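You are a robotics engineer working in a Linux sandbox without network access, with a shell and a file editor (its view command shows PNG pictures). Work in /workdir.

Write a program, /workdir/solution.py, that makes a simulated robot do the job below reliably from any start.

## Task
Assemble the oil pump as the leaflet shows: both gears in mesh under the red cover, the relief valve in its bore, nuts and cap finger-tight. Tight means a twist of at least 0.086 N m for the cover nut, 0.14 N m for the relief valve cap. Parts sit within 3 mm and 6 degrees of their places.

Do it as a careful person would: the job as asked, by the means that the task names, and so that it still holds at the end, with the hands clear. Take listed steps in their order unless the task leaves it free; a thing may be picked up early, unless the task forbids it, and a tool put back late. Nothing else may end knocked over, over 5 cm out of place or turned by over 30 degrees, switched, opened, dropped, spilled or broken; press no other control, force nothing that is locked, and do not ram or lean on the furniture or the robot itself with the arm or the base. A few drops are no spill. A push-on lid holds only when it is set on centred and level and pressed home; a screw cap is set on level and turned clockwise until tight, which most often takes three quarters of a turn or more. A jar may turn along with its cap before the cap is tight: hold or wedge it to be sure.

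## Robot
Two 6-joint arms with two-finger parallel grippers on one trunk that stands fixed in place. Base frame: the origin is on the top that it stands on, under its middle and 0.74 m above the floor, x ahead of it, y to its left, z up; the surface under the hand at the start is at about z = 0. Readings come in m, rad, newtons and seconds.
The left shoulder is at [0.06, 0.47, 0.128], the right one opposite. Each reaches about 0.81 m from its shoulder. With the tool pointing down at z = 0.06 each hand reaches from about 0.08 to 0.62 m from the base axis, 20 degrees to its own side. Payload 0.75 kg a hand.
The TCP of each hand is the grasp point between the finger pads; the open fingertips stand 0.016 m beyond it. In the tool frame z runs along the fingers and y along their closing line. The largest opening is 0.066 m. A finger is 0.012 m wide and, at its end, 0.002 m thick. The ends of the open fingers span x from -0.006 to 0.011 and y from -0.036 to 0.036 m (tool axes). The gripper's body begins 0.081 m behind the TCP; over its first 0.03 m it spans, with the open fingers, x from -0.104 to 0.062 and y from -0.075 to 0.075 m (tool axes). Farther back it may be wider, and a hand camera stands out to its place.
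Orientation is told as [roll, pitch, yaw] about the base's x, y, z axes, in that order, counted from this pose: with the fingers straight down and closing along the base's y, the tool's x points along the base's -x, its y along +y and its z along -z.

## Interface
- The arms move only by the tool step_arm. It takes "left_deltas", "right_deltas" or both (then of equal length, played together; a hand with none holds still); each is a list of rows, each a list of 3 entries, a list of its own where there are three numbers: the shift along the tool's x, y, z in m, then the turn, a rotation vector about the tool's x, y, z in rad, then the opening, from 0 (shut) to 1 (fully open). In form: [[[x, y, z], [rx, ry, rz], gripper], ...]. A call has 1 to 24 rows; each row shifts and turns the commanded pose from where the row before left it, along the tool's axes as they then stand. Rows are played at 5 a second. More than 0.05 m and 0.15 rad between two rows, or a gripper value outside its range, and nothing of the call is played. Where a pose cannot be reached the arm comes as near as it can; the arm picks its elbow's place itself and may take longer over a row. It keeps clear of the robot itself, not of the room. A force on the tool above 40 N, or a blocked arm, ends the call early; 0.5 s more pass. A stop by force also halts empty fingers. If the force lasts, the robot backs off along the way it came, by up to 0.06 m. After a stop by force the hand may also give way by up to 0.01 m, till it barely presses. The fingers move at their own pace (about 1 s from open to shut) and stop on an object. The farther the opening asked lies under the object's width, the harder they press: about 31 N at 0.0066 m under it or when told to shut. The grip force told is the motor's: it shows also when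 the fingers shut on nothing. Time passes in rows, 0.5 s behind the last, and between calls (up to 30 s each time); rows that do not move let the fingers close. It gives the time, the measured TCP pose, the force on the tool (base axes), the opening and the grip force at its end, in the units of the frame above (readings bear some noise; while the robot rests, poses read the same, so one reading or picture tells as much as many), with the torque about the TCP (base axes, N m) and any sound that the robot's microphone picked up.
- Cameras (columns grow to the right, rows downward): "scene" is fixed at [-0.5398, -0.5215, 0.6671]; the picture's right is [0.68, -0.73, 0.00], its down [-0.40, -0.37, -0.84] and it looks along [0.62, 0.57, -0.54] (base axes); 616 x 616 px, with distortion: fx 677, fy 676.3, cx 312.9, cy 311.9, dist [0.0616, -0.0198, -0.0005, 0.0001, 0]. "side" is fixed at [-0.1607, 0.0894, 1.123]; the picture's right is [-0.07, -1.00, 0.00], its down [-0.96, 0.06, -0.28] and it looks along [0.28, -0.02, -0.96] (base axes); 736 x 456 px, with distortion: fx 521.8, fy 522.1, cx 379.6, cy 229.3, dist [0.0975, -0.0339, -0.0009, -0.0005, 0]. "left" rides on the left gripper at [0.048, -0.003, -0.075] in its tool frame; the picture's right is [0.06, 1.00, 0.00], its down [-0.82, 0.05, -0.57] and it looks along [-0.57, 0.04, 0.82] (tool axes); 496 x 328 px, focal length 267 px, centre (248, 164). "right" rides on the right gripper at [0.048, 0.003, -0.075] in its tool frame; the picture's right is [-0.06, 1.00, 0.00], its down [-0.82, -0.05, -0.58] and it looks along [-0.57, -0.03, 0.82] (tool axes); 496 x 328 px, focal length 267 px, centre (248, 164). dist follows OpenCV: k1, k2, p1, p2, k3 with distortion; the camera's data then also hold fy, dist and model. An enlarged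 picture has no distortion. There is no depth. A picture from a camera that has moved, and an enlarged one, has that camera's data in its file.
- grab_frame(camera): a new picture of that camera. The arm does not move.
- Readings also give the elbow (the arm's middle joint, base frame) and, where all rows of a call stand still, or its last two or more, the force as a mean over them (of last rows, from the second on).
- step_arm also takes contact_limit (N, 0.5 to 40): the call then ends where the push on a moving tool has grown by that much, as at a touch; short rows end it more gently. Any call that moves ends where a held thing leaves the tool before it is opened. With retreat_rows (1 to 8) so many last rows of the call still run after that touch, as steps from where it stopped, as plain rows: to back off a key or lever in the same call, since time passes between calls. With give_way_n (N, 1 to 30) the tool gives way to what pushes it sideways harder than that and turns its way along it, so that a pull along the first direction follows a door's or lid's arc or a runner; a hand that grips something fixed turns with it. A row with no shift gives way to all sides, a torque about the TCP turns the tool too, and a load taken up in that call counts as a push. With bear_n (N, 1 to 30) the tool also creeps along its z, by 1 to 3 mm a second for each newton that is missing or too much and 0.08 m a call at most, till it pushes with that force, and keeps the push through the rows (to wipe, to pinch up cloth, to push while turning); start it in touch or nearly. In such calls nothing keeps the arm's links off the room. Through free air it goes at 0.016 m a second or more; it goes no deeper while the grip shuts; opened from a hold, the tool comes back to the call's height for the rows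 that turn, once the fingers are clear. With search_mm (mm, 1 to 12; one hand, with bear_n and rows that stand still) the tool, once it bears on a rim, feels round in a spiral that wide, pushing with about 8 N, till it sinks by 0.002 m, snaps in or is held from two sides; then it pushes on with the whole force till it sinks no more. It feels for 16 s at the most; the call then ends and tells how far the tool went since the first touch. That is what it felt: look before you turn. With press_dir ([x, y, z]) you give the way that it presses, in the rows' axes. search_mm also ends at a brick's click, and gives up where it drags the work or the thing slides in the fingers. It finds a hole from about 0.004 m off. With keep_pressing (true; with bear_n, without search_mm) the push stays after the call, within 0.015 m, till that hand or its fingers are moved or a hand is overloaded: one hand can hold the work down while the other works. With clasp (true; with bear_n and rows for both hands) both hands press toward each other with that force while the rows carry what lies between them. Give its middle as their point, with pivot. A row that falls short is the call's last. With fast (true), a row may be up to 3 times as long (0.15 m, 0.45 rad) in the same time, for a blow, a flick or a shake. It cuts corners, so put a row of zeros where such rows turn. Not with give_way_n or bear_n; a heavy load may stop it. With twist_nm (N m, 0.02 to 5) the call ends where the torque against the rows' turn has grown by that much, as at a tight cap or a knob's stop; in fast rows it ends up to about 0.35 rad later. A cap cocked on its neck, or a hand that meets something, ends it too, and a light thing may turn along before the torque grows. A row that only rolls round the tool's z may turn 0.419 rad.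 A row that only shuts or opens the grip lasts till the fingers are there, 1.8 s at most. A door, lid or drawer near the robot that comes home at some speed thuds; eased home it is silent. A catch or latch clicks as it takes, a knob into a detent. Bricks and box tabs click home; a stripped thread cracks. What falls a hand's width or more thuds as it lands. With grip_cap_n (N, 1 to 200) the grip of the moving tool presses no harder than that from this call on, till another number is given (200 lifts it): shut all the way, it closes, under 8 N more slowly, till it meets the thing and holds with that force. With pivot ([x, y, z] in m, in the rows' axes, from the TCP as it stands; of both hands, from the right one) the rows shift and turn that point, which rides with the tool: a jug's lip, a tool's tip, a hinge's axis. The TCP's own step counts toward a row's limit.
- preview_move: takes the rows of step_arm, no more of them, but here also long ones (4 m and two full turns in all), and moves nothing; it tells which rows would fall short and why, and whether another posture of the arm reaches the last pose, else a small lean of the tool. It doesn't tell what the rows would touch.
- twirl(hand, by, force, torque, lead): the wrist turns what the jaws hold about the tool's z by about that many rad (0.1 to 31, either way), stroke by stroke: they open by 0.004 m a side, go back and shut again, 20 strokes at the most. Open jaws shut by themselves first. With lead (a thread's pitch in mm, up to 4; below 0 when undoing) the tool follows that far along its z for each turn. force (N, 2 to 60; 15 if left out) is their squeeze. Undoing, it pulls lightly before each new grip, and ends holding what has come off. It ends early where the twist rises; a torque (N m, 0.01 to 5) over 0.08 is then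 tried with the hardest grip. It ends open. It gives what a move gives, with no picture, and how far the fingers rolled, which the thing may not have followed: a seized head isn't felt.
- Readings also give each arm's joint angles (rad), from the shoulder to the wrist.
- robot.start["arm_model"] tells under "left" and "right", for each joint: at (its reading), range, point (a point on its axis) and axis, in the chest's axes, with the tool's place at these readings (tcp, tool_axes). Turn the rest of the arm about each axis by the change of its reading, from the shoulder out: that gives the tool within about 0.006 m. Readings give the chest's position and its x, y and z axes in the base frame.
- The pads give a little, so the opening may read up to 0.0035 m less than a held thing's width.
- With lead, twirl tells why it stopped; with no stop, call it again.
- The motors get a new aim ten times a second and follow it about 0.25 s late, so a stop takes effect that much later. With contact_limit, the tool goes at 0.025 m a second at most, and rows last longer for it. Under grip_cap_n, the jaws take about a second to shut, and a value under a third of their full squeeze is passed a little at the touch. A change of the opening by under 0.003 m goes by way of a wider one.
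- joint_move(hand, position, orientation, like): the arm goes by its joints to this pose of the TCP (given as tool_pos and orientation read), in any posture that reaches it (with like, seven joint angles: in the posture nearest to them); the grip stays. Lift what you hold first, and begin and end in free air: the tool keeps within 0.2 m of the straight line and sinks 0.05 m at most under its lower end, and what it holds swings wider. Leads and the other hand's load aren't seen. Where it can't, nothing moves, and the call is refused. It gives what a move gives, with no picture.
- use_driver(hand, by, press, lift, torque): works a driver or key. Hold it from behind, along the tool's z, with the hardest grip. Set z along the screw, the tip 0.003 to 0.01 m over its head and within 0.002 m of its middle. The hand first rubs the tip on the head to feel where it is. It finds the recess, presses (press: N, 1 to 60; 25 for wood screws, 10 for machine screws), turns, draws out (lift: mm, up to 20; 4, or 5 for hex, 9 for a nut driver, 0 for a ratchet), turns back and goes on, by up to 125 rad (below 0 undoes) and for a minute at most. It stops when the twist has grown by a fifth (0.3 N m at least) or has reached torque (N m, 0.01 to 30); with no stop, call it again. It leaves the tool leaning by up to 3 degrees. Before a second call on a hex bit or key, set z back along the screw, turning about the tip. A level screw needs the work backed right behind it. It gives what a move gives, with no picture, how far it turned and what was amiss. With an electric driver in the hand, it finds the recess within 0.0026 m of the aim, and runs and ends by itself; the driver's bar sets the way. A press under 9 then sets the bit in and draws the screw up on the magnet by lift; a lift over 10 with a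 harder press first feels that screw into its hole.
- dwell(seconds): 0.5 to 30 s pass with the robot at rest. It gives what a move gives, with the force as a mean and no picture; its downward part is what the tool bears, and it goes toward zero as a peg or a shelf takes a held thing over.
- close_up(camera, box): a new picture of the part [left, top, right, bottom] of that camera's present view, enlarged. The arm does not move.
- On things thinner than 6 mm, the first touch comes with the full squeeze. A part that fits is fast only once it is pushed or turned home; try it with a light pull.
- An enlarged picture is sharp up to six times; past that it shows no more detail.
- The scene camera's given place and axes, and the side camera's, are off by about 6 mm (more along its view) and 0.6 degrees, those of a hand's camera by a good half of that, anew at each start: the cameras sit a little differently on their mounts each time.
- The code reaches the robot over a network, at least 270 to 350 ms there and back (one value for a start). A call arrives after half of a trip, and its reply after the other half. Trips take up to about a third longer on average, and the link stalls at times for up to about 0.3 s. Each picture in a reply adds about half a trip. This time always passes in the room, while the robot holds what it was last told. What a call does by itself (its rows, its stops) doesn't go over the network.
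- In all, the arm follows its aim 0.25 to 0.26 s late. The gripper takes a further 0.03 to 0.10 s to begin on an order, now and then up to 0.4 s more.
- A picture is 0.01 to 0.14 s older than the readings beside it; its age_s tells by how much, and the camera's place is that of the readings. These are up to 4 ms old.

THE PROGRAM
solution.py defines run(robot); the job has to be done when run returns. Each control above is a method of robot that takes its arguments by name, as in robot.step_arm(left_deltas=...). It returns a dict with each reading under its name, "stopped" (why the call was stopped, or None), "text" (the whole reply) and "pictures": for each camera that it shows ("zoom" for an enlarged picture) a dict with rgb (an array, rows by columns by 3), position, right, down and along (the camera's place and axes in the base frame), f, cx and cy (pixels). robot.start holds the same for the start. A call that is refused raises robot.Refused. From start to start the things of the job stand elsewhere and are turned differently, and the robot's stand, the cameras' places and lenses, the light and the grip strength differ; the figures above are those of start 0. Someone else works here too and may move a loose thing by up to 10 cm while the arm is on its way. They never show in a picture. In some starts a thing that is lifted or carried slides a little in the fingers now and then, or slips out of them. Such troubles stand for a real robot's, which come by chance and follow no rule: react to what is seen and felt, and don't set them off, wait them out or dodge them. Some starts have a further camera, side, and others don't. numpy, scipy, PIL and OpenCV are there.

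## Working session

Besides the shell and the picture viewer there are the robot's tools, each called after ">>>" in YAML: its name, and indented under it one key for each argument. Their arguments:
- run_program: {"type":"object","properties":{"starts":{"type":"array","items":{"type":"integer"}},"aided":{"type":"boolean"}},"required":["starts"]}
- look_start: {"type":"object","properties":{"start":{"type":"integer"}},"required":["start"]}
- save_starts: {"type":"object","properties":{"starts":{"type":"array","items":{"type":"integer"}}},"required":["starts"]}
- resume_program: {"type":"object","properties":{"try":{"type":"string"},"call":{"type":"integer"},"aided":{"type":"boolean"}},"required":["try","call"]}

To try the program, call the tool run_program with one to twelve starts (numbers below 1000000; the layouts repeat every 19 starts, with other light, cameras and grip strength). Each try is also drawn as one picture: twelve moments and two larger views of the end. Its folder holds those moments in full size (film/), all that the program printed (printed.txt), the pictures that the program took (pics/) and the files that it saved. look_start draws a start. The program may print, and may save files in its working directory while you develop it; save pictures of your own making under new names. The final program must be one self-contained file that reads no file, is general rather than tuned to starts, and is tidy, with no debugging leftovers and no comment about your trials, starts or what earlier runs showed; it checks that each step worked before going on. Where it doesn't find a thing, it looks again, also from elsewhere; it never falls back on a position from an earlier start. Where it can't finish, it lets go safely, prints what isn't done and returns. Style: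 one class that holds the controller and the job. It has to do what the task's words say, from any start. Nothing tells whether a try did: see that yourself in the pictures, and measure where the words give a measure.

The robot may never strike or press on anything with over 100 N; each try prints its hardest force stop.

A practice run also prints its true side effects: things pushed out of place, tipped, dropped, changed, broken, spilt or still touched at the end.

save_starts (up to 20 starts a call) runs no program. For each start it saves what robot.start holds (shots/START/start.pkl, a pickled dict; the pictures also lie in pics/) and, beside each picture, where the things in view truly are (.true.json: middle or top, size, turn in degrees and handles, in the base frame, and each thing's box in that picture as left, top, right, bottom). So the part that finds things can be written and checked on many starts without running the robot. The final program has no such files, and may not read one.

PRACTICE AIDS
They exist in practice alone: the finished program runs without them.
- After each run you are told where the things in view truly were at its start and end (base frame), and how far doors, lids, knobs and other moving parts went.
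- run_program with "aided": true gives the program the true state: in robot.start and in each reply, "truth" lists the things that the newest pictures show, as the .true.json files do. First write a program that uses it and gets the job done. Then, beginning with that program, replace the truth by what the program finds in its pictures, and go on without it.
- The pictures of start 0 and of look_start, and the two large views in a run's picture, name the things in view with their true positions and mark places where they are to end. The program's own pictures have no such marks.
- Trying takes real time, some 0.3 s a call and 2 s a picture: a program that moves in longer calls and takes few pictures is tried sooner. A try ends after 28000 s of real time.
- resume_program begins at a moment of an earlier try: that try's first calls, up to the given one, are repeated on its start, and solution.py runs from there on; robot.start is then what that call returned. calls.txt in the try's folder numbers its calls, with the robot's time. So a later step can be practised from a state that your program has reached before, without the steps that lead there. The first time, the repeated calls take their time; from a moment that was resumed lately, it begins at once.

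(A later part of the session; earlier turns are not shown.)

View /workdir/runs/038_start142/film.png

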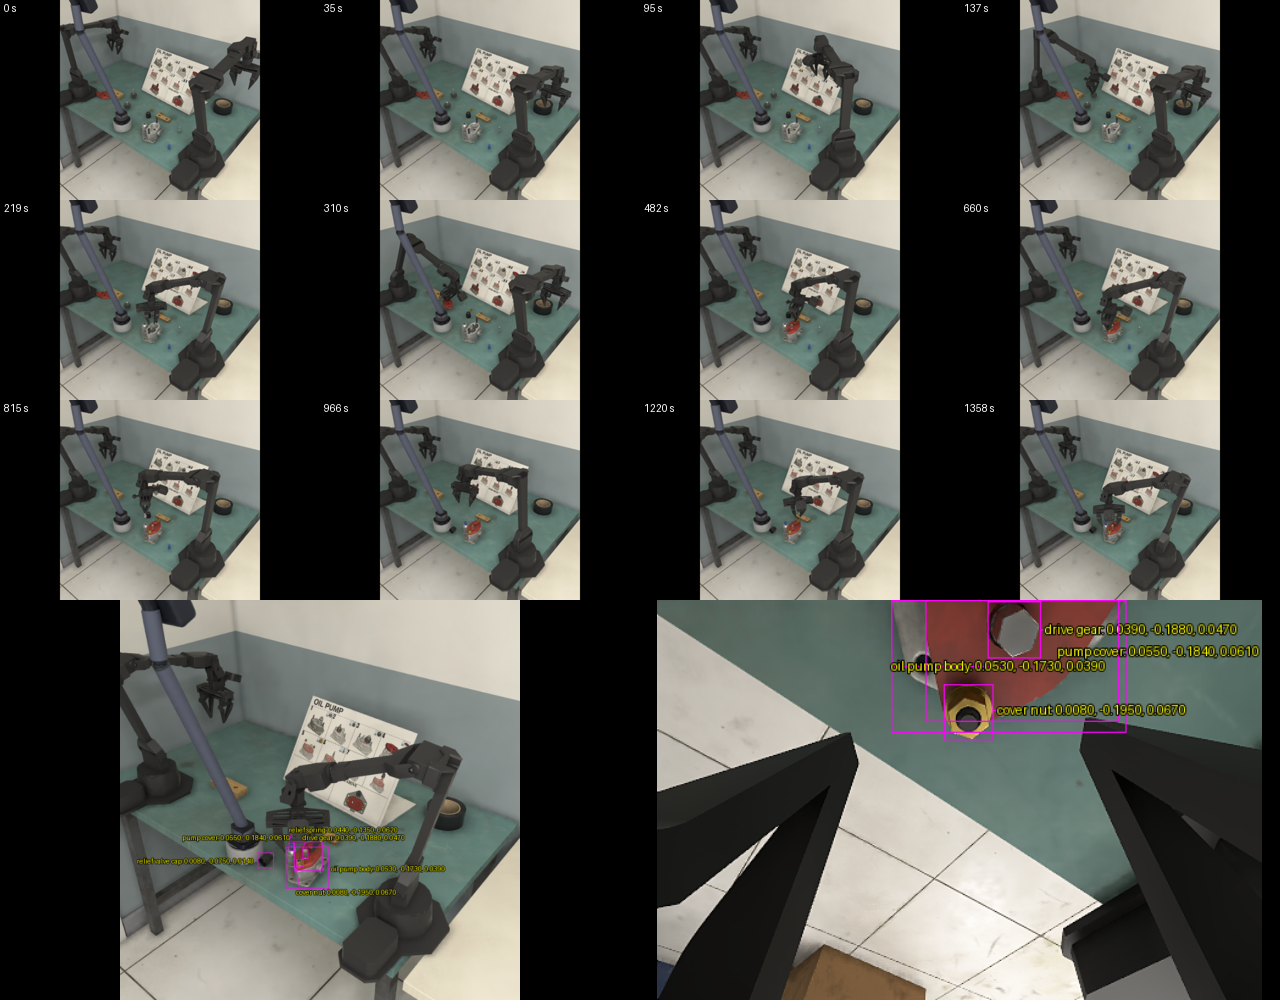

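```bash
cd /workdir && grep -h "AUDIT nut" runs/038*/log.txt | cut -c1-200; cat src/f_bench.py
```

```text
633:1120/1580 AUDIT nut free 0.036 [(0.103, 0, 0), (0.133, 1, 0), (0.16, 2, 0), (0.177, 3, 0), (0.18, 4, 0)]
673:1175/1653 AUDIT nut free 0.054 [(0.083, 0, 1), (0.093, 1, 1), (0.133, 2, 1), (0.13, 4, 1)]
677:1182/1677 AUDIT nut free 0.023 [(0.11, 0, 0), (0.11, 1, 0), (0.153, 2, 0), (0.177, 3, 0), (0.217, 3, 0), (0.157, 4, 0)]
734:1255/1777 AUDIT nut free 0.041 [(0.097, 0, 1), (0.1, 0, 1), (0.14, 0, 1), (0.2, 1, 1), (0.143, 2, 1), (0.2, 3, 1), (0.157, 3, 1), (0.15, 4, 1)]
659:1208/1751 AUDIT nut free 0.037 [(0.12, 0, 0), (0.14, 0, 0), (0.193, 1, 0), (0.213, 1, 0), (0.18, 2, 0), (0.18, 3, 0), (0.183, 4, 0)]
712:1277/1858 AUDIT nut free 0.006 [(0.093, 1, 0), (0.117, 1, 0), (0.177, 2, 0), (0.157, 2, 1), (0.2, 2, 1), (0.17, 3, 1), (0.16, 4, 1)]
662:1201/1650 AUDIT nut free 0.034 [(0.1, 1, 0), (0.147, 2, 0), (0.153, 3, 0), (0.183, 4, 0)]
706:1260/1718 AUDIT nut free 0.029 [(0.167, 1, 0), (0.103, 1, 1), (0.193, 2, 1), (0.2, 3, 1), (0.247, 4, 1)]
676:1107/1570 AUDIT nut free 0.005 [(0.163, -1, 1), (0.183, 0, 1), (0.223, 1, 1), (0.23, 1, 2), (0.237, 2, 2), (0.26, 3, 2), (0.247, 3, 3), (0.26, 4, 4)]
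724:1170/1648 AUDIT nut free 0.018 [(0.147, 1, 0), (0.187, 1, 0), (0.157, 2, 0), (0.2, 2, 1), (0.213, 4, 1)]
692:1128/1645 AUDIT nut free 0.022 [(0.127, -1, 0), (0.14, 0, 0), (0.153, 0, 0), (0.207, 1, 0), (0.237, 2, 0), (0.223, 2, 0), (0.217, 3, 0), (0.213, 4, 0)]
748:1208/1738 AUDIT nut free 0.007 [(0.137, 0, 0), (0.19, 0, 0), (0.143, 1, 0), (0.21, 2, 0), (0.18, 2, 1), (0.237, 3, 1), (0.21, 4, 2)]
647:1283/1858 AUDIT nut free 0.016 [(0.107, 0, 0), (0.153, 0, 1), (0.16, 0, 1), (0.22, 1, 1), (0.213, 2, 1), (0.217, 3, 1), (0.157, 3, 1), (0.18, 3, 2), (0.21, 3, 2), (0.227, 4, 2)]
701:1351/1943 AUDIT nut free 0.011 [(0.107, 0, 0), (0.097, 0, 0), (0.173, 1, 0), (0.133, 2, 0), (0.193, 3, 0), (0.197, 3, 0), (0.203, 4, 0)]
658:1123/1639 AUDIT nut free 0.019 [(0.133, 0, 0), (0.153, 0, 1), (0.2, 1, 1), (0.213, 2, 1), (0.223, 3, 1), (0.24, 4, 1)]
713:1200/1731 AUDIT nut free 0.023 [(0.17, 0, 0), (0.14, 0, 1), (0.23, 0, 1), (0.233, 2, 1), (0.213, 2, 2), (0.263, 3, 2), (0.2, 4, 2)]
680:1138/1633 AUDIT nut free 0.04 [(0.15, 0, 0), (0.197, 1, 0), (0.2, 1, 0), (0.207, 2, 0), (0.25, 3, 0), (0.267, 3, 1), (0.237, 5, 1)]
725:1197/1714 AUDIT nut free -0.011 [(0.133, 0, 0), (0.223, 1, 0), (0.19, 2, 0), (0.257, 3, 0), (0.227, 4, 0)]
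659:1140/1568 AUDIT nut free 0.028 [(0.103, 0, 0), (0.113, 1, 0), (0.147, 2, 0), (0.227, 3, 0), (0.293, 5, 0)]
702:1197/1633 AUDIT nut free -0.009 [(0.153, 1, 0), (0.13, 2, 0), (0.177, 3, 0), (0.177, 4, 0)]
615:1097/1618 AUDIT nut free 0.037 [(0.113, 0, 0), (0.15, 1, 0), (0.183, 2, 0), (0.183, 3, 0), (0.193, 4, 0)]
669:1176/1705 AUDIT nut free 0.036 [(0.12, 1, 0), (0.15, 1, 0), (0.167, 1, 1), (0.18, 2, 1), (0.177, 3, 1), (0.217, 5, 1)]
627:1106/1562 AUDIT nut free 0.023 [(0.107, 1, 0), (0.15, 1, 0), (0.183, 1, 0), (0.217, 2, 0), (0.193, 3, 0), (0.177, 4, 0)]
683:1178/1668 AUDIT nut free 0.04 [(0.063, 0, 0), (0.143, 1, 0), (0.11, 1, 0), (0.22, 2, 0), (0.177, 3, 0), (0.153, 3, 1), (0.18, 3, 1), (0.18, 4, 1)]
# ---------------------------------------------------------- model of the bench

# Where each kind can be gripped: x and z of the pads' middle, width, turn between grips, cost.
GEAR_GRIPS = [(0, 43, 13, 18, 0), (0, 25, 41, 36, 40), (0, 7, 13, 18, 50)]
GRIPS = {'body': [(POCKET_X, 43, 58.7, 180, 0), (-POCKET_X, 43, 58.7, 180, 0)],
         'drive': GEAR_GRIPS, 'idler': GEAR_GRIPS,
         'cover': [(2, 8, 56.5, 180, 0), (POCKET_X, 20.5, 22, 15, 25)],
         'nut': [(0, 8, 14, 10, 0), (0, 1, 19, 15, 45)],
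         'plunger': [(0, 32.5, 6.7, 15, 0), (0, 9, 13.9, 15, 30)],
         'spring': [(0, 24, 12, 15, 0), (0, 14, 12, 15, 30)],
         'cap': [(0, 20, 27, 10, 0), (0, 6, 27, 30, 30)]}
PAD_Z = 11.0
# The tilts at which a kind may be let go on the bench; from under 42 degrees it falls upright.
RELEASES = {**RESTS, 'nut': (0, 20, 40, 90, 105, 180), 'cap': (0, 15, 90, 180)}
# Each thread's pitch, the length over which it runs down, and the twist that is read when it is
# tight: the one asked for, and a margin for the wrist's friction and the reading's noise.
THREADS = {'nut': (1.2, 7.2, 0.086 + 0.1), 'cap': (1.5, 6.0, 0.14 + 0.07)}
# The leaflet's steps: the part, its seat in the body's frame, and how far over that it engages.
STEPS = [('drive', upright(-POCKET_X, 0, POCKET_Z - TEETH_Z0), 22),
         ('idler', upright(POCKET_X, 0, POCKET_Z - TEETH_Z0), 22),
         ('cover', upright(0, 0, DECK_Z), 34),
         ('nut', upright(STUD_X, 0, DECK_Z + COVER_Z), 15),
         ('nut', upright(-STUD_X, 0, DECK_Z + COVER_Z), 15),
         ('plunger', upright(0, TOWER_Y, 34), 26),
         ('spring', upright(0, TOWER_Y, 48), 23),
         ('cap', upright(0, TOWER_Y, 48), 29)]


def tube(radius, start, end):
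    """Points on the surface of a column."""
    centres = np.linspace(start, end, int(np.linalg.norm(np.subtract(end, start)) / 15) + 2)
    circle = np.pad(ring(radius, corners=int(radius / 2.5) + 4), ((0, 0), (0, 1)))
    return (centres[:, None] + circle).reshape(-1, 3)


def tips_height(T, gap):
    return T[2] @ (3.5, 0, TIP_Z, 1) - 5 * abs(T[2, 0]) - (gap / 2 + 2) * abs(T[2, 1])


class Grip:
    """A pose G of the tool in a part's frame."""

    def __init__(self, G, width, cost=0.0):
        self.G, self.width, self.cost = G, width, cost
        self.wide = min(width + 12, FULL_GAP)  # the opening for coming down on the part
        self.loose = 1.16 * width + 4          # the opening for passing a hexagon's corners
        self.spin = upright(0, 0, 0, -np.arctan2(G[1, 1], G[0, 1]))  # turns the closing line onto x

    def at(self, T):
        """The tool's pose for the part at T, raised a little if the tips would meet the bench."""
        T = T @ self.G
        return raised(T, min(max(1 - tips_height(T, self.wide), 0), 3.5))


@functools.cache
def grips_of(kind, leans, dearest=np.inf, shifts=(0,)):
    """The grips, leaning by these degrees and so far off centre, that touch with the pads alone."""
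    pads, cloud, grips = pose((0 if kind in THREADS else -3, 0, -PAD_Z)), Part(kind).cloud, []
    for x, z, across, step, cost in GRIPS[kind]:
        for turn, lean, shift in itertools.product(range(0, 360, step), leans, shifts):
            skew = abs(wrap(turn, 60)) if kind in THREADS and z > 2 else 0
            width = across * np.cos((30 - skew) * DEG) / np.cos(30 * DEG)
            G = upright(x, 0, z, turn * DEG) @ pose(EX * shift, rot(EY * lean * DEG) @ DOWN) @ pads
            inside = (FINGER[0].outside(apply(inv(G @ side), cloud)).max(1).min() < 0
                      for side in finger_poses(width + 1) + finger_poses(width + 10))
            price = cost + 40 * bool(skew) + 6 * abs(shift)
            if price <= dearest and abs(shift) < 0.7 * width and not any(inside):
                grips.append(Grip(G, width, price + 20 * bool(lean) + 0.5 * abs(lean)))
    return grips


def flats_of(kind):
    """The upright grips on the flats of a nut or the cap."""
    return grips_of(kind, (0,), 0)


class Bench:
    """What stands on the bench, and the poses and routes that keep clear of it."""

    def __init__(self, arms):
        self.arms = arms
        self.parts = [Part(kind) for kind in [*SHAPES, 'nut']]
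        self.body = self.parts[0]
        self.fixtures = {}  # points on the things that stay, and the margin to keep from them
        self.screens = []   # the same things as solids that block the view
        self.letdowns = []  # the arms and tool poses with which a try has failed
        self.set_fixture('foot', tube(48, (0, 0, 0), (0, 0, 60)), 7)
        self.set_fixture('trunk', tube(22, (0, 0, 60), (-125, 0, 460)), 7)
        for arm, (radius, height) in itertools.product(arms, ((100, 12), (62, 85), (38, 160))):
            self.set_fixture((arm.name, radius), tube(radius, arm.base, arm.base + height * EZ), 6)

    def set_fixture(self, name, points, margin):
        self.fixtures[name] = points, margin
        self.screens = [(Solid(corners), np.eye(4)) for corners, _ in self.fixtures.values()]

    def known(self, but=()):
        return [part for part in self.parts if part.T is not None and part not in but]

    def obstacles(self, but=()):
        """Points on everything except these parts, and the margin to keep from each."""
        clouds = list(self.fixtures.values())
        for part in self.known(but):
            loose = part.seat is None and part is not self.body
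            clouds.append((apply(part.T, part.cloud), 2 if loose else 0))
        return np.vstack([np.c_[points, np.full(len(points), margin)] for points, margin in clouds])

    def rested(self, part, T, eye, doubt):
        """A seen pose, moved along the line of sight till the part rests; and at what height."""
        if not part.shape.period and abs(T[2, 2]) < 0.45:
            level = part.resting(90, np.arctan2(T[0, 2], -T[1, 2]))
            T = pose(part.middle(T) - part.middle(level)) @ level
        ray, cloud = (part.middle(T) - eye) * 0.17 / part.shape.reach, apply(T, part.cloud)
        heights = np.arange(1 if part is self.body or 'rack' in part.kind else 85)
        shifts = np.outer(heights - cloud[:, 2].min(), (ray * ray[2] + EZ) / (ray[2] ** 2 + 1))
        sunk, sinking = np.zeros((2, len(heights)))
        for thing in self.known([part]):
            for share, depth in ((sunk, 0), (sinking, 2.5)):
                points = apply(inv(thing.T), cloud + shifts[:, None] - EZ * depth)
                share += thing.shape.contains(points).mean(1)
        cost = (shifts[:, 2] / (doubt + abs(ray[2]))) ** 2 + 100 * sunk
        cost += (heights > 0) * np.where(sinking > sunk, 12, 80)
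        return pose(shifts[cost.argmin()]) @ T, cost.argmin()

    def clearance(self, arm, T, gap, obstacles, load=None):
        """The room left round the gripper at tool pose T, and round the load in it."""
        solids = arm.solids(T, gap) + ([(load.solid, T @ arm.hold)] if load else [])
        near = obstacles[np.linalg.norm(obstacles[:, :3] - apply(T, -80 * EZ), axis=1) < 190]
        room = min(apply(T, PALM_RIM)[:, 2].min() - 6, 5 * tips_height(T, gap), 40)
        for solid, at in solids if len(near) else ():
            room = min(room, (solid.outside(apply(inv(at), near[:, :3])).max(1) - near[:, 3]).min())
        return room

    def pose_cost(self, arm, T, gap, obstacles, approach):
        """How awkward it is to come to tool pose T from another; infinite if it cannot be done."""
        q, before = arm.solve(T), arm.solve(approach)
        if q is None or before is None or min(q[2], before[2]) < 0.75:
            return np.inf
        leeway = min(map(arm.leeway, (q, (q + before) / 2, before))) - 3
        room = self.clearance(arm, T, gap, obstacles)
        if min(room, leeway) < 0:
            return np.inf
        high = obstacles[obstacles[:, 3] > 2]
        roomy = min(self.clearance(arm, at, gap, high) for at in (T, approach))
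        reach = np.linalg.norm((backed(T, 200)[:3, 3] - arm.base)[:2])
        at_body = self.body.T is not None and apart(T, self.body.T) <= 70
        facing = (inv(T) @ self.body.T)[0, 3] if at_body else 0
        letdowns = sum(other is arm and np.linalg.norm(between(T, at) * (1, 1, 1, 40, 40, 40)) < 20
                       for other, at in self.letdowns)
        faults = (4 * (5 - room), 0.5 * (25 - roomy), 2 * (12 - leeway), 0.15 * (reach - 480),
                  0.15 * (190 - reach), 20 * (abs(q[5]) - 2.6), 30 * (0.6 - q[4]), abs(q[5]),
                  200 * (q[2] - 2.55), 0.1 * facing + 7, 15 * letdowns)
        return np.maximum(faults, 0).sum() if roomy > 0 and letdowns < 2 else np.inf

    def lifted(self, arm, T, height):
        """The joint angles for a pose over T, drawn in or out as far as the reach demands."""
        outward = unit((T[:3, 3] - arm.base) * (1, 1, 0))
        for shift in (0, -20, 20, -45, 45, -80, 80):
            q = arm.solve(pose(outward * shift + EZ * height) @ T)
            if q is not None and q[2] > 0.6 and arm.leeway(q) > (2 if height < 70 else 12):
                return q
        return None

    @staticmethod
    def stride(a, b):
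        """The number of rows that it takes from one set of joint angles to another."""
        change = np.abs(b - a)
        return max(np.linalg.norm(change[:3] * (15, 13, 11)),
                   7.5 * (change[0] + change[3] + change[5]), 7 * change[4])

    @staticmethod
    def high_poses(arm, goal):
        """Joint angles scattered high over the way to a goal, for detours."""
        start, end = arm.tool()[:3, 3], arm.tool(goal)[:3, 3]
        random = np.random.default_rng(0)
        for _ in range(2000):
            x, y, _ = start + random.random() * (end - start) + random.normal(0, 90, 3)
            place = np.clip(x, 0, 280 if arm.held else 420), y, random.uniform(130, 280)
            q = arm.solve(pose(place, DOWN))
            if q is not None:
                share = random.choice([0, 1, random.uniform(-0.5, 1.5)])
                q[5] = arm.q[5] + share * (goal - arm.q)[5]
                if abs(q[5]) < 3:
                    yield q

    def route(self, arm, goal):
        """Joint waypoints from where the arm is to the goal that keep clear of everything."""
        obstacles = self.obstacles([arm.held])
        gap = max(arm.gap, arm.opening)
        start, end = arm.tool(), arm.tool(goal)

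        def room(q):
            T = arm.tool(q)
            lowest = T[2, 3] - TIP_Z
            if arm.held:
                lowest = apply(T @ arm.hold, arm.held.cloud)[:, 2].min()
            return min(lowest, arm.leeway(q), self.clearance(arm, T, gap, obstacles, arm.held))

        def needed(q):
            return min(wanted, *[given - 2 + 3 * self.stride(q, at) for at, given in ends])

        def clear(a, b):
            key = a.tobytes(), b.tobytes(), wanted
            if key not in checked:
                steps = np.linspace(a, b, int(2 * self.stride(a, b)) + 2)
                checked[key] = all(room(q) > needed(q) for q in steps)
            return checked[key]

        def aside(T):
            around = (arm.solve(upright(*shift, 35) @ T) for shift in ring(60, corners=12))
            return max((q for q in around if q is not None), key=room, default=None)

        checked, ends = {}, [(q, room(q)) for q in (arm.q, goal)]
        ups, downs = ([q] + [self.lifted(arm, T, h) for h in (35, 75, 120, 190)]
                      for q, T in ((arm.q, start), (goal, end)))
        high_poses = self.high_poses(arm, goal)
        for detours, wanted in ((0, 12), (12, 12), (0, 5), (0, 0), (40, 3)):
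            if not wanted:
                ups, downs = ups + [aside(start)], downs + [aside(end)]
            vias = list(itertools.islice(high_poses, detours)) or [None]
            routes = [[q for q in (arm.q, up, via, down, goal) if q is not None]
                      for up, via, down in itertools.product(ups, vias, downs)]
            routes.sort(key=lambda route: sum(map(self.stride, route, route[1:])))
            for waypoints in routes:
                if all(map(clear, waypoints, waypoints[1:])):
                    return waypoints
        return None

    def lookouts(self):
        """Poses high over the bench: the arm, the tool's pose and the cells in its view."""
        obstacles, found = self.obstacles(), []
        options = itertools.product(self.arms, (5, 30, 55, 80), (275, 380), range(0, 360, 45))
        for arm, bearing, reach, yaw in options:
            place = arm.base + rot(-EZ * arm.outward[1] * bearing * DEG) @ (reach, 0, 230)
            T = upright(*place, yaw * DEG) @ pose(rotation=DOWN)
            if self.pose_cost(arm, T, FULL_GAP, obstacles, T) < 10:
                view = View(arm.picture, T @ arm.lens(), arm.solids(T, FULL_GAP)[:4] + self.screens)
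                near = np.linalg.norm(BENCH_CELLS - view.T[:3, 3], axis=1) < 480
                seen = view.open_to(BENCH_CELLS) & view.open_to(BENCH_CELLS + 70 * EZ)
                found.append((arm, T, near & seen))
        return found

    def vantage(self, arm):
        """A tool pose nearby from which the camera sees the most of the body past the load."""
        obstacles, cloud = self.obstacles([arm.held]), apply(self.body.T, self.body.cloud)

        def sight(T):
            room = self.clearance(arm, T, arm.gap, obstacles, arm.held)
            if room < 8 or self.pose_cost(arm, T, arm.gap, obstacles, T) == np.inf:
                return 0
            blockers = arm.solids(T, arm.gap)[:4] + [(arm.held.shape, T @ arm.hold)]
            return View(arm.picture, T @ arm.lens(), blockers).open_to(cloud).mean()

        shifts = [(0, 0), *ring(60, corners=12)]
        return max((upright(*shift) @ arm.tool() for shift in shifts), key=sight)

    def cheapest(self, part, arms, grips, source, targets, rise, spun=False):
        """The best (cost, arm, grip, target) for taking a part from a pose, or from the hand.

        If spun, the targets turn about their own axes so that the fingers close level.
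        """
        obstacles, costs = self.obstacles([part]), {}

        def cost(arm, T, gap, approach):
            key = arm.name, gap, (T * (20, 20, 20, 1) + 0.123).round().astype(int).tobytes()
            if key not in costs:
                steep = T[2, 2] < -0.4
                costs[key] = self.pose_cost(arm, T, gap, obstacles, approach) if steep else np.inf
            return costs[key]

        best = np.inf, None, None, None
        for grip, arm in itertools.product(sorted(grips, key=lambda grip: grip.cost), arms):
            taking = grip.cost
            if source is not None and taking < best[0]:
                T = grip.at(source)
                if abs(T[2, 1]) >= 0.7:
                    continue
                taking += cost(arm, T, grip.wide, backed(T, 35)) + 40 * abs(T[2, 1])
            for target in targets if taking < best[0] else ():
                target = target @ grip.spin if spun else target
                T = grip.at(target)
                total = taking + cost(arm, T, grip.width + 6, raised(T, rise))
                if total < best[0]:
                    best = total, arm, grip, target
        return best

    def sweep(self, part, place, obstacles):
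        """The best (cost, arm, first tool pose, angle) of a stroke that turns a part there."""
        grip = flats_of(part.kind)[0]
        poses = [upright(*place, -k * 6 * DEG) @ grip.G for k in range(60)]
        best = np.inf, None, None, None
        for arm in self.arms:
            costs = [self.pose_cost(arm, T, grip.loose, obstacles, raised(T, 35)) for T in poses]
            rolls = [arm.solve(T)[5] if cost < np.inf else 0 for T, cost in zip(poses, costs)]
            for first, flats in itertools.product(range(60), range(1, 6)):
                span = np.arange(first - 1, first + 10 * flats + 1) % 60
                cost = np.take(costs, span).mean() + 0.2 * np.take(costs, span).max() + 80 / flats
                if cost < best[0] and np.abs(np.diff(np.take(rolls, span))).max() < 1:
                    best = cost, arm, poses[first], flats * np.pi / 3
        return best

    def free_spots(self, part, tilt):
        """Poses for setting a part down in the open, handy for its own side and for the body's."""
        low = self.obstacles([part])
        spots = np.mgrid[80:241:20, -300:301:20].reshape(2, -1).T
        size = np.ptp(part.box, axis=1)[:3 if tilt else 2].max()
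        room = cKDTree(low[low[:, 2] < 120, :2]).query(spots)[0] - size / 2
        cost = 0.03 * np.linalg.norm(spots - part.T[:2, 3], axis=1) - np.minimum(room, 50)
        cost[room < 14] = np.inf
        for T in (part.T, self.body.T):
            nearer = min(self.arms, key=lambda arm: apart(pose(arm.base), T))
            reach = np.linalg.norm(spots - nearer.base[:2], axis=1)
            cost += np.maximum(np.abs(reach - 360) - 80, 0) ** 2 / 200
        chosen = []
        while len(chosen) < 4 and cost.min() < np.inf:
            chosen.append(spots[cost.argmin()])
            cost[np.linalg.norm(spots - chosen[-1], axis=1) < 45] = np.inf
        return [upright(*spot) @ part.resting(lean, yaw * DEG)
                for spot in chosen for yaw in range(0, 360, 30) for lean in {tilt, -tilt}]

    def relay(self, part, source, tilts):
        """An arm and a grip that set a part down in the open, at the first tilt that will do."""
        lying = tilt_of(source) / DEG
        leans = tuple(lean for lean in range(-180, 180, 12) if abs(abs(lean) - lying) < 62)
        for shifts in ((0,), (4, -4, 7, -7)):
            grips = grips_of(part.kind, leans, np.inf, shifts)
            for tilt in tilts:
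                spots = self.free_spots(part, tilt)
                _, arm, grip, _ = self.cheapest(part, self.arms, grips, source, spots, 35, True)
                if arm:
                    return arm, grip
        return None

    def righting(self, part, source):
        """An arm and a grip that set a part down upright, or more nearly so than at source."""
        lying = tilt_of(source) / DEG
        tilts = [tilt for tilt in RELEASES.get(part.kind, [0]) if not tilt or tilt < lying - 30]
        return self.relay(part, source, tilts)

    def resting_place(self, arm):
        """A pose for setting the held part down: upright, or lying so that it can be righted."""
        part, grips, makeshift = arm.held, [Grip(inv(arm.hold), arm.width)], None
        for tilt in RELEASES.get(part.kind, [0]):
            options = [self.cheapest(part, [arm], grips, None, [T], 35, True)
                       for T in self.free_spots(part, tilt)]
            for cost, _, _, T in sorted(options, key=lambda option: option[0])[:8]:
                if cost < np.inf and (tilt < 42 or self.righting(part, T)):
                    return T
                makeshift = T if makeshift is None else makeshift
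        return part.source if makeshift is None else makeshift
```

```bash
cd /workdir && sed -n 1,420p src/g_job.py
```

```text
# ------------------------------------------------------------------- the job

class Setback(Exception):
    """A step did not work as planned."""


class Lost(Setback):
    """A part is nowhere to be seen."""


class PumpAssembly:
    """Drives the robot through the leaflet's steps."""

    def __init__(self, robot):
        self.robot = robot
        self.arms = [Arm(name, robot.start) for name in ('left', 'right')]
        self.watchers = [Camera(name, robot.start) for name in ('side', 'scene')
                         if name in robot.start['pictures']]
        self.calibration = Calibration(self.arms + self.watchers)
        self.bench = Bench(self.arms)
        self.body = self.bench.body
        spare = list(self.bench.parts)
        self.steps = [(spare.pop([part.kind for part in spare].index(kind)), seat, engage)
                      for kind, seat, engage in STEPS]
        self.fitted = []
        self.surveyed = False
        self.station = None  # where the body stood before the robot moved it
        self.attempt = None  # the arm and the tool pose of the try in hand
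        self.to_turn = 0.0   # the angle that the thread in work is expected to run yet

    # ---- moving

    def order(self, control, **arguments):
        try:
            reply = getattr(self.robot, control)(**arguments)
        except self.robot.Refused as refusal:
            for arm in self.arms:
                arm.command, arm.adrift = arm.q + arm.lead(arm.q), True
            raise Setback(f'{control} was refused: {refusal}') from None
        for arm in self.arms:
            arm.read(reply)
        self.reply = reply  #DBG
        return reply

    def anchor(self, arm):
        """Set a doubtful command afresh, as rows only change it, and bend a stretched elbow."""
        drift = arm.drift()
        if not arm.adrift and np.abs(drift).max() < 0.009:
            return
        bend = max(0.5 - arm.q[2], 0) * np.array([0, -0.52, 1, 0, -0.48, 0])
        command = arm.balance(arm.q + bend) - drift
        T = arm.chain(command)[0]
        angles = Rotation.from_matrix(T[:3, :3] @ DOWN).as_euler('xyz')
        self.log('ANCHOR', arm.name, drift * 1e3)  #DBG
        with contextlib.suppress(Setback):
            self.order('joint_move', hand=arm.name, position=(T[:3, 3] / 1000).tolist(),
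                       orientation=angles.tolist(), like=np.insert(command, 2, 0).tolist())
            arm.command, arm.adrift = command, False
            arm.trim = {way: trim - drift for way, trim in arm.trim.items()}

    def send(self, arm, commands, **options):
        """Play joint commands as rows, splitting those that are too long."""
        rows, at = [], arm.chain(arm.command)[0]
        for command in commands:
            step = between(at, arm.chain(command)[0])
            rolls = np.array_equal(command[:5], arm.command[:5])
            turn = abs(command[5] - arm.command[5]) if rolls else np.linalg.norm(step[3:])
            pieces = int(max(np.linalg.norm(step[:3]) / 46, turn / (0.41 if rolls else 0.145))) + 1
            for q in np.linspace(arm.command, command, pieces + 1)[1:]:
                to = arm.chain(q)[0]
                step, at = between(np.eye(4), inv(at) @ to), to
                step[:5] *= not rolls
                rows.append([(step[:3] / 1000).tolist(), step[3:].tolist(), arm.opening / FULL_GAP])
            arm.command = command
        for first in range(0, len(rows), 24):
            deltas = {arm.name + '_deltas': rows[first:first + 24]}
            reply = self.order('step_arm', **deltas, **options)
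            if reply['stopped']:
                arm.command, arm.adrift = arm.q + arm.drift(), True
                if not options:
                    raise Setback(f"the {arm.name} arm was stopped: {reply['stopped']}")
                break
        return reply

    def follow(self, arm, waypoints, pace=1.0):
        """Ease through joint waypoints, leading each joint by its friction, and learn that lead."""
        run = np.r_[0, np.cumsum(list(map(Bench.stride, waypoints, waypoints[1:])))]
        row = np.arange(int(run[-1] / pace) + 3) + 1
        speed = np.minimum(np.minimum(row / 2, (row[::-1] / 3) ** 2), 1)
        marks = np.cumsum(speed) / speed.sum() * run[-1]
        path = np.column_stack([np.interp(marks, run, joint) for joint in np.transpose(waypoints)])
        moving = np.ptp(waypoints, axis=0) > arm.LEAST_STEP
        commands, last = [], arm.q
        for q in path:
            arm.way = np.where(moving & (q != last), np.sign(q - last), arm.way)
            commands.append(np.where(moving, q + arm.lead(q), arm.command))
            last = q
        q0 = arm.q  #DBG
        self.send(arm, commands)
        self.moves.append((arm.name, self.reply['time_s'], q0, last, arm.q, arm.command, arm.way, moving, arm.gravity(last), arm.held and arm.held.kind))  #DBG
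        short = np.where(moving, last - arm.q, 0)
        if np.abs(short).max() > 0.05:
            arm.command, arm.adrift = arm.q + arm.lead(arm.q), True
            raise Setback(f'the {arm.name} arm fell short')
        for way, trim in arm.trim.items():
            trim += np.where(arm.way == way, 0.35, 0.15) * short
            np.clip(trim, -0.025, 0.025, out=trim)

    def glide(self, arm, T, pace=0.5):
        """Move the tool along a straight line."""
        start = arm.tool()
        step = between(start, T)
        pieces = int(np.linalg.norm(step[:3]) / 8) + 1
        waypoints = [arm.solve(nudged(start, step * (k + 1) / pieces)) for k in range(pieces)]
        if any(q is None or abs(q[5] - arm.q[5]) > np.pi for q in waypoints):
            raise Setback(f'a pose is out of the reach of the {arm.name} arm')
        self.follow(arm, [arm.q] + waypoints, pace)

    def settle(self, arm, T, tolerance):
        """Glide to T and correct till the tool is within tolerance of it."""
        for tries in range(10):
            miss = np.linalg.norm(between(arm.tool(), T) * (1, 1, 0.5, 25, 25, 15))
            if miss < tolerance + 0.13 * max(tries - 2, 0):
                break
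            self.glide(arm, T)
        self.log('settle', tries, between(arm.tool(), T) * K)  #DBG

    def travel(self, arm, T):
        """Take the tool to T by a clear route, once the other arm is out of the way."""
        for other in self.arms:
            if other is not arm:
                self.park(other)
        self.go(arm, T)

    def go(self, arm, T):
        self.anchor(arm)
        goal = arm.solve(T)
        waypoints = None if goal is None else self.bench.route(arm, goal)
        if waypoints is None:
            raise Setback(f'the {arm.name} arm has no clear way')
        arm.parked = False
        self.follow(arm, waypoints)
        self.log('travel', arm.name, len(waypoints), T[:3, 3], between(arm.tool(), T) * K)  #DBG

    def hover(self, arm, T, height):
        """Travel to a pose over T."""
        q = self.bench.lifted(arm, T, height)
        if q is None:
            raise Setback(f'a pose is out of the reach of the {arm.name} arm')
        self.travel(arm, arm.tool(q))

    def park(self, arm):
        if not arm.parked:
            self.go(arm, pose(arm.base + (270, 0, 170), DOWN))
            arm.parked = True

    def lower(self, arm, T, step, expected):
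        """Go down to T step by step; returns by how much something held the tool up.

        Friction alone can spoil a step, so a stall above the expected height has to come twice.
        """
        trim = copy.deepcopy(arm.trim)
        left, stalls = (arm.tool() - T)[2, 3], 0
        while left > 0.8:
            drop = min(step, left)
            self.glide(arm, raised(T, left - drop))
            gone = left - (arm.tool() - T)[2, 3]
            left -= gone
            self.log('lower', between(arm.tool(), T) * K, self.reply[arm.name + '_ft_force'])  #DBG
            stalled = gone < (0.7 if arm.force[2] > 10 else 0.3) * drop
            stalls = stalls + 1 if stalled else max(stalls - 0.5, 0)
            if stalled and (left < expected or stalls >= 2):
                arm.trim = trim
                break
        return left

    def set_fingers(self, arm, opening):
        """Let the arm rest where it is while the fingers go to an opening, or shut on a part."""
        arm.opening = min(opening, FULL_GAP)
        run = abs(arm.gap - max(arm.opening, arm.width))
        self.send(arm, [arm.balance(arm.q)] * (3 + int(run / 12)))

    # ---- looking

    def close_up(self, camera, T, box, but=None):
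        """An enlarged view of a box given in the frame T."""
        whole = View(camera.picture, camera.eye(camera.q))
        flat = np.array([[-1.0, -1.0], [1.0, 1.0]])
        if box is not WHOLE_VIEW:
            pixels = whole.project(apply(T, corners_of(box)))
            flat = np.clip((pixels - whole.centre) / whole.f, -1, 1)
        flat *= 1 + camera.picture.get('dist', [0])[0] * (flat ** 2).sum(1, keepdims=True)
        pixels = np.clip(flat * whole.f + whole.centre, 0, whole.size)
        size = whole.size * np.clip((np.ptp(pixels, axis=0) / whole.size).max(), 1 / 6, 1)
        corner = np.clip((pixels.min(0) + pixels.max(0) - size) / 2, 0, whole.size - size)
        bounds = [int(bound) for bound in np.r_[corner, corner + size]]
        reply = self.robot.close_up(camera=camera.name, box=bounds)
        self.note(reply)  #DBG
        return View(reply['pictures']['zoom'], whole.T, self.blockers(camera, but))

    def blockers(self, camera, but=None):
        """What may hide things from a camera, other than this part and those fitted to it."""
        parts = [(part.shape, part.T) for part in self.bench.known([but] + self.fitted)]
        hands = [solid for arm in self.arms
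                 for solid in arm.solids(arm.tool(), arm.gap)[:4 if arm is camera else None]]
        return hands + self.bench.screens + parts

    def view_of(self, camera, part, margin):
        self.update_places()
        return self.close_up(camera, part.T, part.box + (-margin, margin), part)

    def find_fingers(self, arm):
        """Learn where the camera sits on the hand from how it sees the open fingers."""
        shape = fingers_shape(arm.gap)
        view = View(arm.picture, arm.lens())
        _, shift = view.slide(shape, np.eye(4), 8, 0.4)
        guess = pose(view.T[:3, :2] @ shift / view.scale(np.zeros(3)))
        match = refine(shape, guess, [view], [4, 4, 4, 0.01, 0.01, 0.01], (3, 2, 1, 0.6, 0.4, 0.3))
        self.log('fingers', match.share)  #DBG
        if match.share > 0.8:
            self.calibration.add_fingers(arm, match)

    def update_places(self):
        for arm in self.arms:
            if arm.held:
                arm.held.T = arm.tool() @ arm.hold
        for part in self.bench.parts:
            if part.seat is not None:
                part.T = None if self.body.T is None else self.body.T @ part.seat

    def take_in(self, camera, part, view, match):
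        """Place a part by its match; one that stands upright also calibrates the camera."""
        T, height = self.bench.rested(part, match.T, view.T[:3, 3], 1.5 if self.surveyed else 15)
        if height or tilt_of(T) > (0.3 if part.kind != 'cover' or not self.surveyed else 0.09):
            part.T, part.landmark = T, None
            return
        size = 2 if 'rack' in part.kind else part.shape.reach
        part.landmark = self.calibration.add(camera, view.T, match, size, part.landmark)
        for other in self.bench.parts:
            if other.landmark is not None:
                other.T = self.calibration.landmark(other.landmark)
        self.update_places()
        view.T, view.blockers = camera.eye(camera.q), self.blockers(camera, part)
        slack = [2, 2, 0.3, 1e-4, 1e-4, 0.4 / part.shape.reach]
        part.T = refine(part.shape, part.T, [view], slack, (1, 0.5, 0.3)).T
        self.update_places()

    def spot(self, camera, part):
        """Measure a part that rests on the bench; False if it is in plain view no longer."""
        doubt = np.array([9, 9, 6, 0, 0, 0.03])
        if part.landmark is not None:
            doubt = np.sqrt(np.diag(self.calibration.expected(camera, part.landmark)))
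        span = 3 * doubt[:2].max() + 8
        view = self.view_of(camera, part, span)
        if len(view.outline(part.shape, part.T)[0]) < 80:
            self.log('HIDDEN', part.kind)  #DBG
            return True
        turn = 0.55 if part.shape.reach < 30 else 3 * doubt[5] + 0.05
        match = locate(view, part.shape, part.T, 8, turn / 2)
        if match.share < 0.72:
            wider = locate(view, part.shape, part.T, span, turn, 2.5 * doubt[2])
            match = right_way_round(view, part.shape, wider if wider.share > match.share else match)
        tipped = abs(tilt_of(match.T) - tilt_of(part.T))
        seen = match.share > 0.58 and match.count > 60 and tipped < 0.25
        if seen and part.kind in GEARS:
            seen = tell_gear(view, part.kind, match.T)[0] == part.kind
            if not seen: self.log('OTHERGEAR')  #DBG
        if seen:
            self.take_in(camera, part, view, match)
        self.show(('look_' if seen else 'lost_') + part.kind, view, part, match)  #DBG
        return seen

    def look(self, arm, part):
        """Measure a part from close by, and search for it if it is no longer there."""
        if not self.spot(arm, part):
            self.search(part, arm)
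            raise Setback(f'the {part.kind} was not where it had been')

    def glimpse(self, arm):
        """Trim the body's pose by the little that shows past the cover; False if that won't do."""
        body, mark = self.body, self.body.landmark
        if mark is None or self.calibration.expected(arm, mark)[:3, :3].trace() > 2:
            return False
        view, slack = self.view_of(arm, body, 8), [1, 1, 0.3, 1e-4, 1e-4, 0.003]
        match = refine(body.shape, body.T, [view], slack, (2, 1.2, 0.6, 0.4))
        self.log('glimpse', between(body.T, match.T) * K)  #DBG
        self.show('lost_glimpse', view, body, match)  #DBG
        if match.count < 80 or match.share < 0.55:
            return False
        body.T = match.T
        return True

    def look_in_hand(self, arm):
        """Measure how the held part sits in the fingers; False if that cannot be made out."""
        part = arm.held
        if arm.emptied():
            raise Setback(f'the {part.kind} has left the fingers')
        view = self.view_of(arm, part, 12)
        local, spans = view.moved(inv(arm.tool())), (2, 1.2, 0.6, 0.4, 0.3)
        match = refine(part.shape, arm.hold, [local], [2, 0.5, 0.7, 0.02, 0.1, 0.05], spans)
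        if match.share < arm.hold_share - 0.07:
            deep = TIP_Z - apply(arm.hold, part.cloud)[:, 2].min()
            slid = [pose((x, 0, PAD_Z + z), rot(EY * swing)) @ pose(-EZ * PAD_Z) @ arm.hold
                    for x in (-3, 0, 3) for z in np.arange(-6, deep, 1.2)
                    for swing in np.arange(-4, 5) * 0.08]
            slid.sort(key=lambda T: -local.slide(part.shape, T, 0, 0.5)[0])
            slack = [1, 0.5, 4, 0.02, 0.2, 0.05]
            for guess in slid[:5]:
                other = refine(part.shape, guess, [local], slack, spans, arm.hold)
                match = other if other.share > match.share + 0.02 else match
        self.log('hold change', between(arm.hold, match.T) * K, 'gap', arm.gap)  #DBG
        if match.share > 0.48:
            arm.hold, arm.hold_share = match.T, max(match.share, 0.75)
        self.update_places()
        self.show('held_' + part.kind, view, part, match)  #DBG
        return match.share > 0.48

    def look_on_body(self, arm, part, aside=1.0, upward=2.0):
        """A part's pose in the body's frame, within this leeway of its seat, or else None."""
        view = self.view_of(arm, part, 10)
        guess = locate(view, part.shape, part.T, 7, 12 / part.shape.reach).T
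        eye, leeway = view.T[:3, 3], np.array([aside, aside, upward])
        ray = (part.middle(guess) - eye) / leeway
        depth = ray @ ((part.middle(part.T) - part.middle(guess)) / leeway) / (ray @ ray)
        slack, anchor = [*leeway, 0.03, 0.03, 1], upright(*part.T[:3, 3], yaw_of(guess))
        guess = pose(ray * leeway * depth) @ guess
        match = refine(part.shape, guess, [view], slack, (1.2, 0.6, 0.4, 0.3), anchor)
        found = inv(self.body.T) @ match.T
        self.log('on body', between(part.seat, found) * K, match.share)  #DBG
        self.show('onbody_' + part.kind, view, part, match)  #DBG
        there = apart(found, part.seat) < 2.5 + aside and tilt_of(found) < 0.12
        return found if there and match.share > 0.55 else None

    # ---- searching

    def loose_parts(self):
        held = [arm.held for arm in self.arms]
        return [part for part in self.bench.parts if part.seat is None and part not in held]

    def identify(self, camera, view, pixel, suspects, propped):
        """Take a close look at the thing at a pixel, and take it in if it is one of these parts."""
        reach = max(part.shape.reach for part in suspects) + 35
        box = (-reach, reach), (-reach, reach), (0,)
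        zoom = self.close_up(camera, pose(view.on_plane(pixel, 10)), box)
        kinds = {part.kind: part for part in suspects if part.T is None or not propped}
        kind, match = recognise(zoom, view.rays(pixel), kinds.values(), propped)
        alike = [part for part in self.loose_parts() if part.kind == kind]
        if not alike:
            return
        part = min(alike, key=lambda part: 20 if part.T is None else apart(part.T, match.T))
        place = pose(part.middle(match.T))
        rivals = [other for other in suspects if other is not part and other.T is not None
                  and apart(pose(other.middle(other.T)), place) < 15]
        if not any(self.spot(camera, other) for other in [part] + rivals if other.T is not None):
            for other in rivals:
                other.T = other.landmark = None
            self.take_in(camera, part, zoom, match)
            self.show('found_' + part.kind, zoom, part, match)  #DBG
            self.log('found by', camera.name, np.array(match.parts))  #DBG
            view.T, view.blockers = camera.eye(camera.q), self.blockers(camera)

    def scan(self, camera, box, propped=False):
        """Look over a piece of the bench for the parts whose places are not known."""
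        view = self.close_up(camera, np.eye(4), box)
        masks = colour_masks(view)
        for colour in ('red', 'brass', 'blue', 'grey'):
            for pixel, area in blots(view, masks[colour])[:12]:
                size = area / view.scale(view.on_plane(pixel, 10)) ** 2
                suspects = [part for part in self.loose_parts() if part.shape.colour == colour
                            and 0.12 < size / np.prod(np.sort(np.ptp(part.box, axis=1))[1:]) < 1.8]
                unexplained = view.open_to(view.on_plane([pixel], -0.5))[0]
                if unexplained and any(part.T is None for part in suspects):
                    self.identify(camera, view, pixel, suspects, propped)

    def scan_from_afar(self, wanted):
        """Scan the bench through the fixed cameras till the wanted parts are found."""
        for camera, y in itertools.product(self.watchers, (0, 325, -325)):
            if any(part.T is None for part in wanted):
                self.scan(camera, ((-50, 420), (y - 215, y + 215), (0,)))

    def look_out(self, arm, T, propped=False):
        """From a high pose, calibrate the arm on the known parts and scan for the others."""
        arm.opening = arm.opening if arm.held else FULL_GAP
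        self.travel(arm, T)
        marks = [part for part in self.bench.known()
                 if part.landmark is not None and 'rack' not in part.kind]
        for part in sorted(marks, key=lambda part: -part.shape.reach):
            view = View(arm.picture, arm.eye(arm.q), self.blockers(arm, part))
            in_view = view.open_to(apply(part.T, part.cloud)).mean() > 0.8
            if in_view and view.scale(part.T[:3, 3]) > 0.6:
                self.spot(arm, part)
        if len(self.bench.known()) < len(self.bench.parts):
            self.scan(arm, WHOLE_VIEW, propped)

    def search(self, part, arm=None):
        """Find a part anew: as the cameras stand, then from lookouts, first round its place."""
        weights = np.ones(len(BENCH_CELLS))
        if part.T is not None:
            weights += 20 * cells_near(part.T, 130)
        self.log('SEARCH', part.kind)  #DBG
        part.T = part.landmark = part.seat = None
        self.update_places()
        if arm:
            self.scan(arm, WHOLE_VIEW)
        self.scan_from_afar([part])
        lookouts = self.bench.lookouts() if part.T is None else []
        for tries in range(20):
            if part.T is not None:
                return
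            gains = [weights[cells].sum() / (2 if arm.held else 1) for arm, _, cells in lookouts]
            arm, T, cells = lookouts[np.argmax(gains)]
            weights[cells] *= 0.1
            self.look_out(arm, T, propped=tries >= 5 and tries % 2)
            if tries < 5:
                self.scan_from_afar([part])
        raise Lost(f'the {part.kind} cannot be found')

    def place_leaflet(self, margin):
        """Find the leaflet's stand, which the hands have to keep clear of by this margin."""
        for camera in self.watchers:
```

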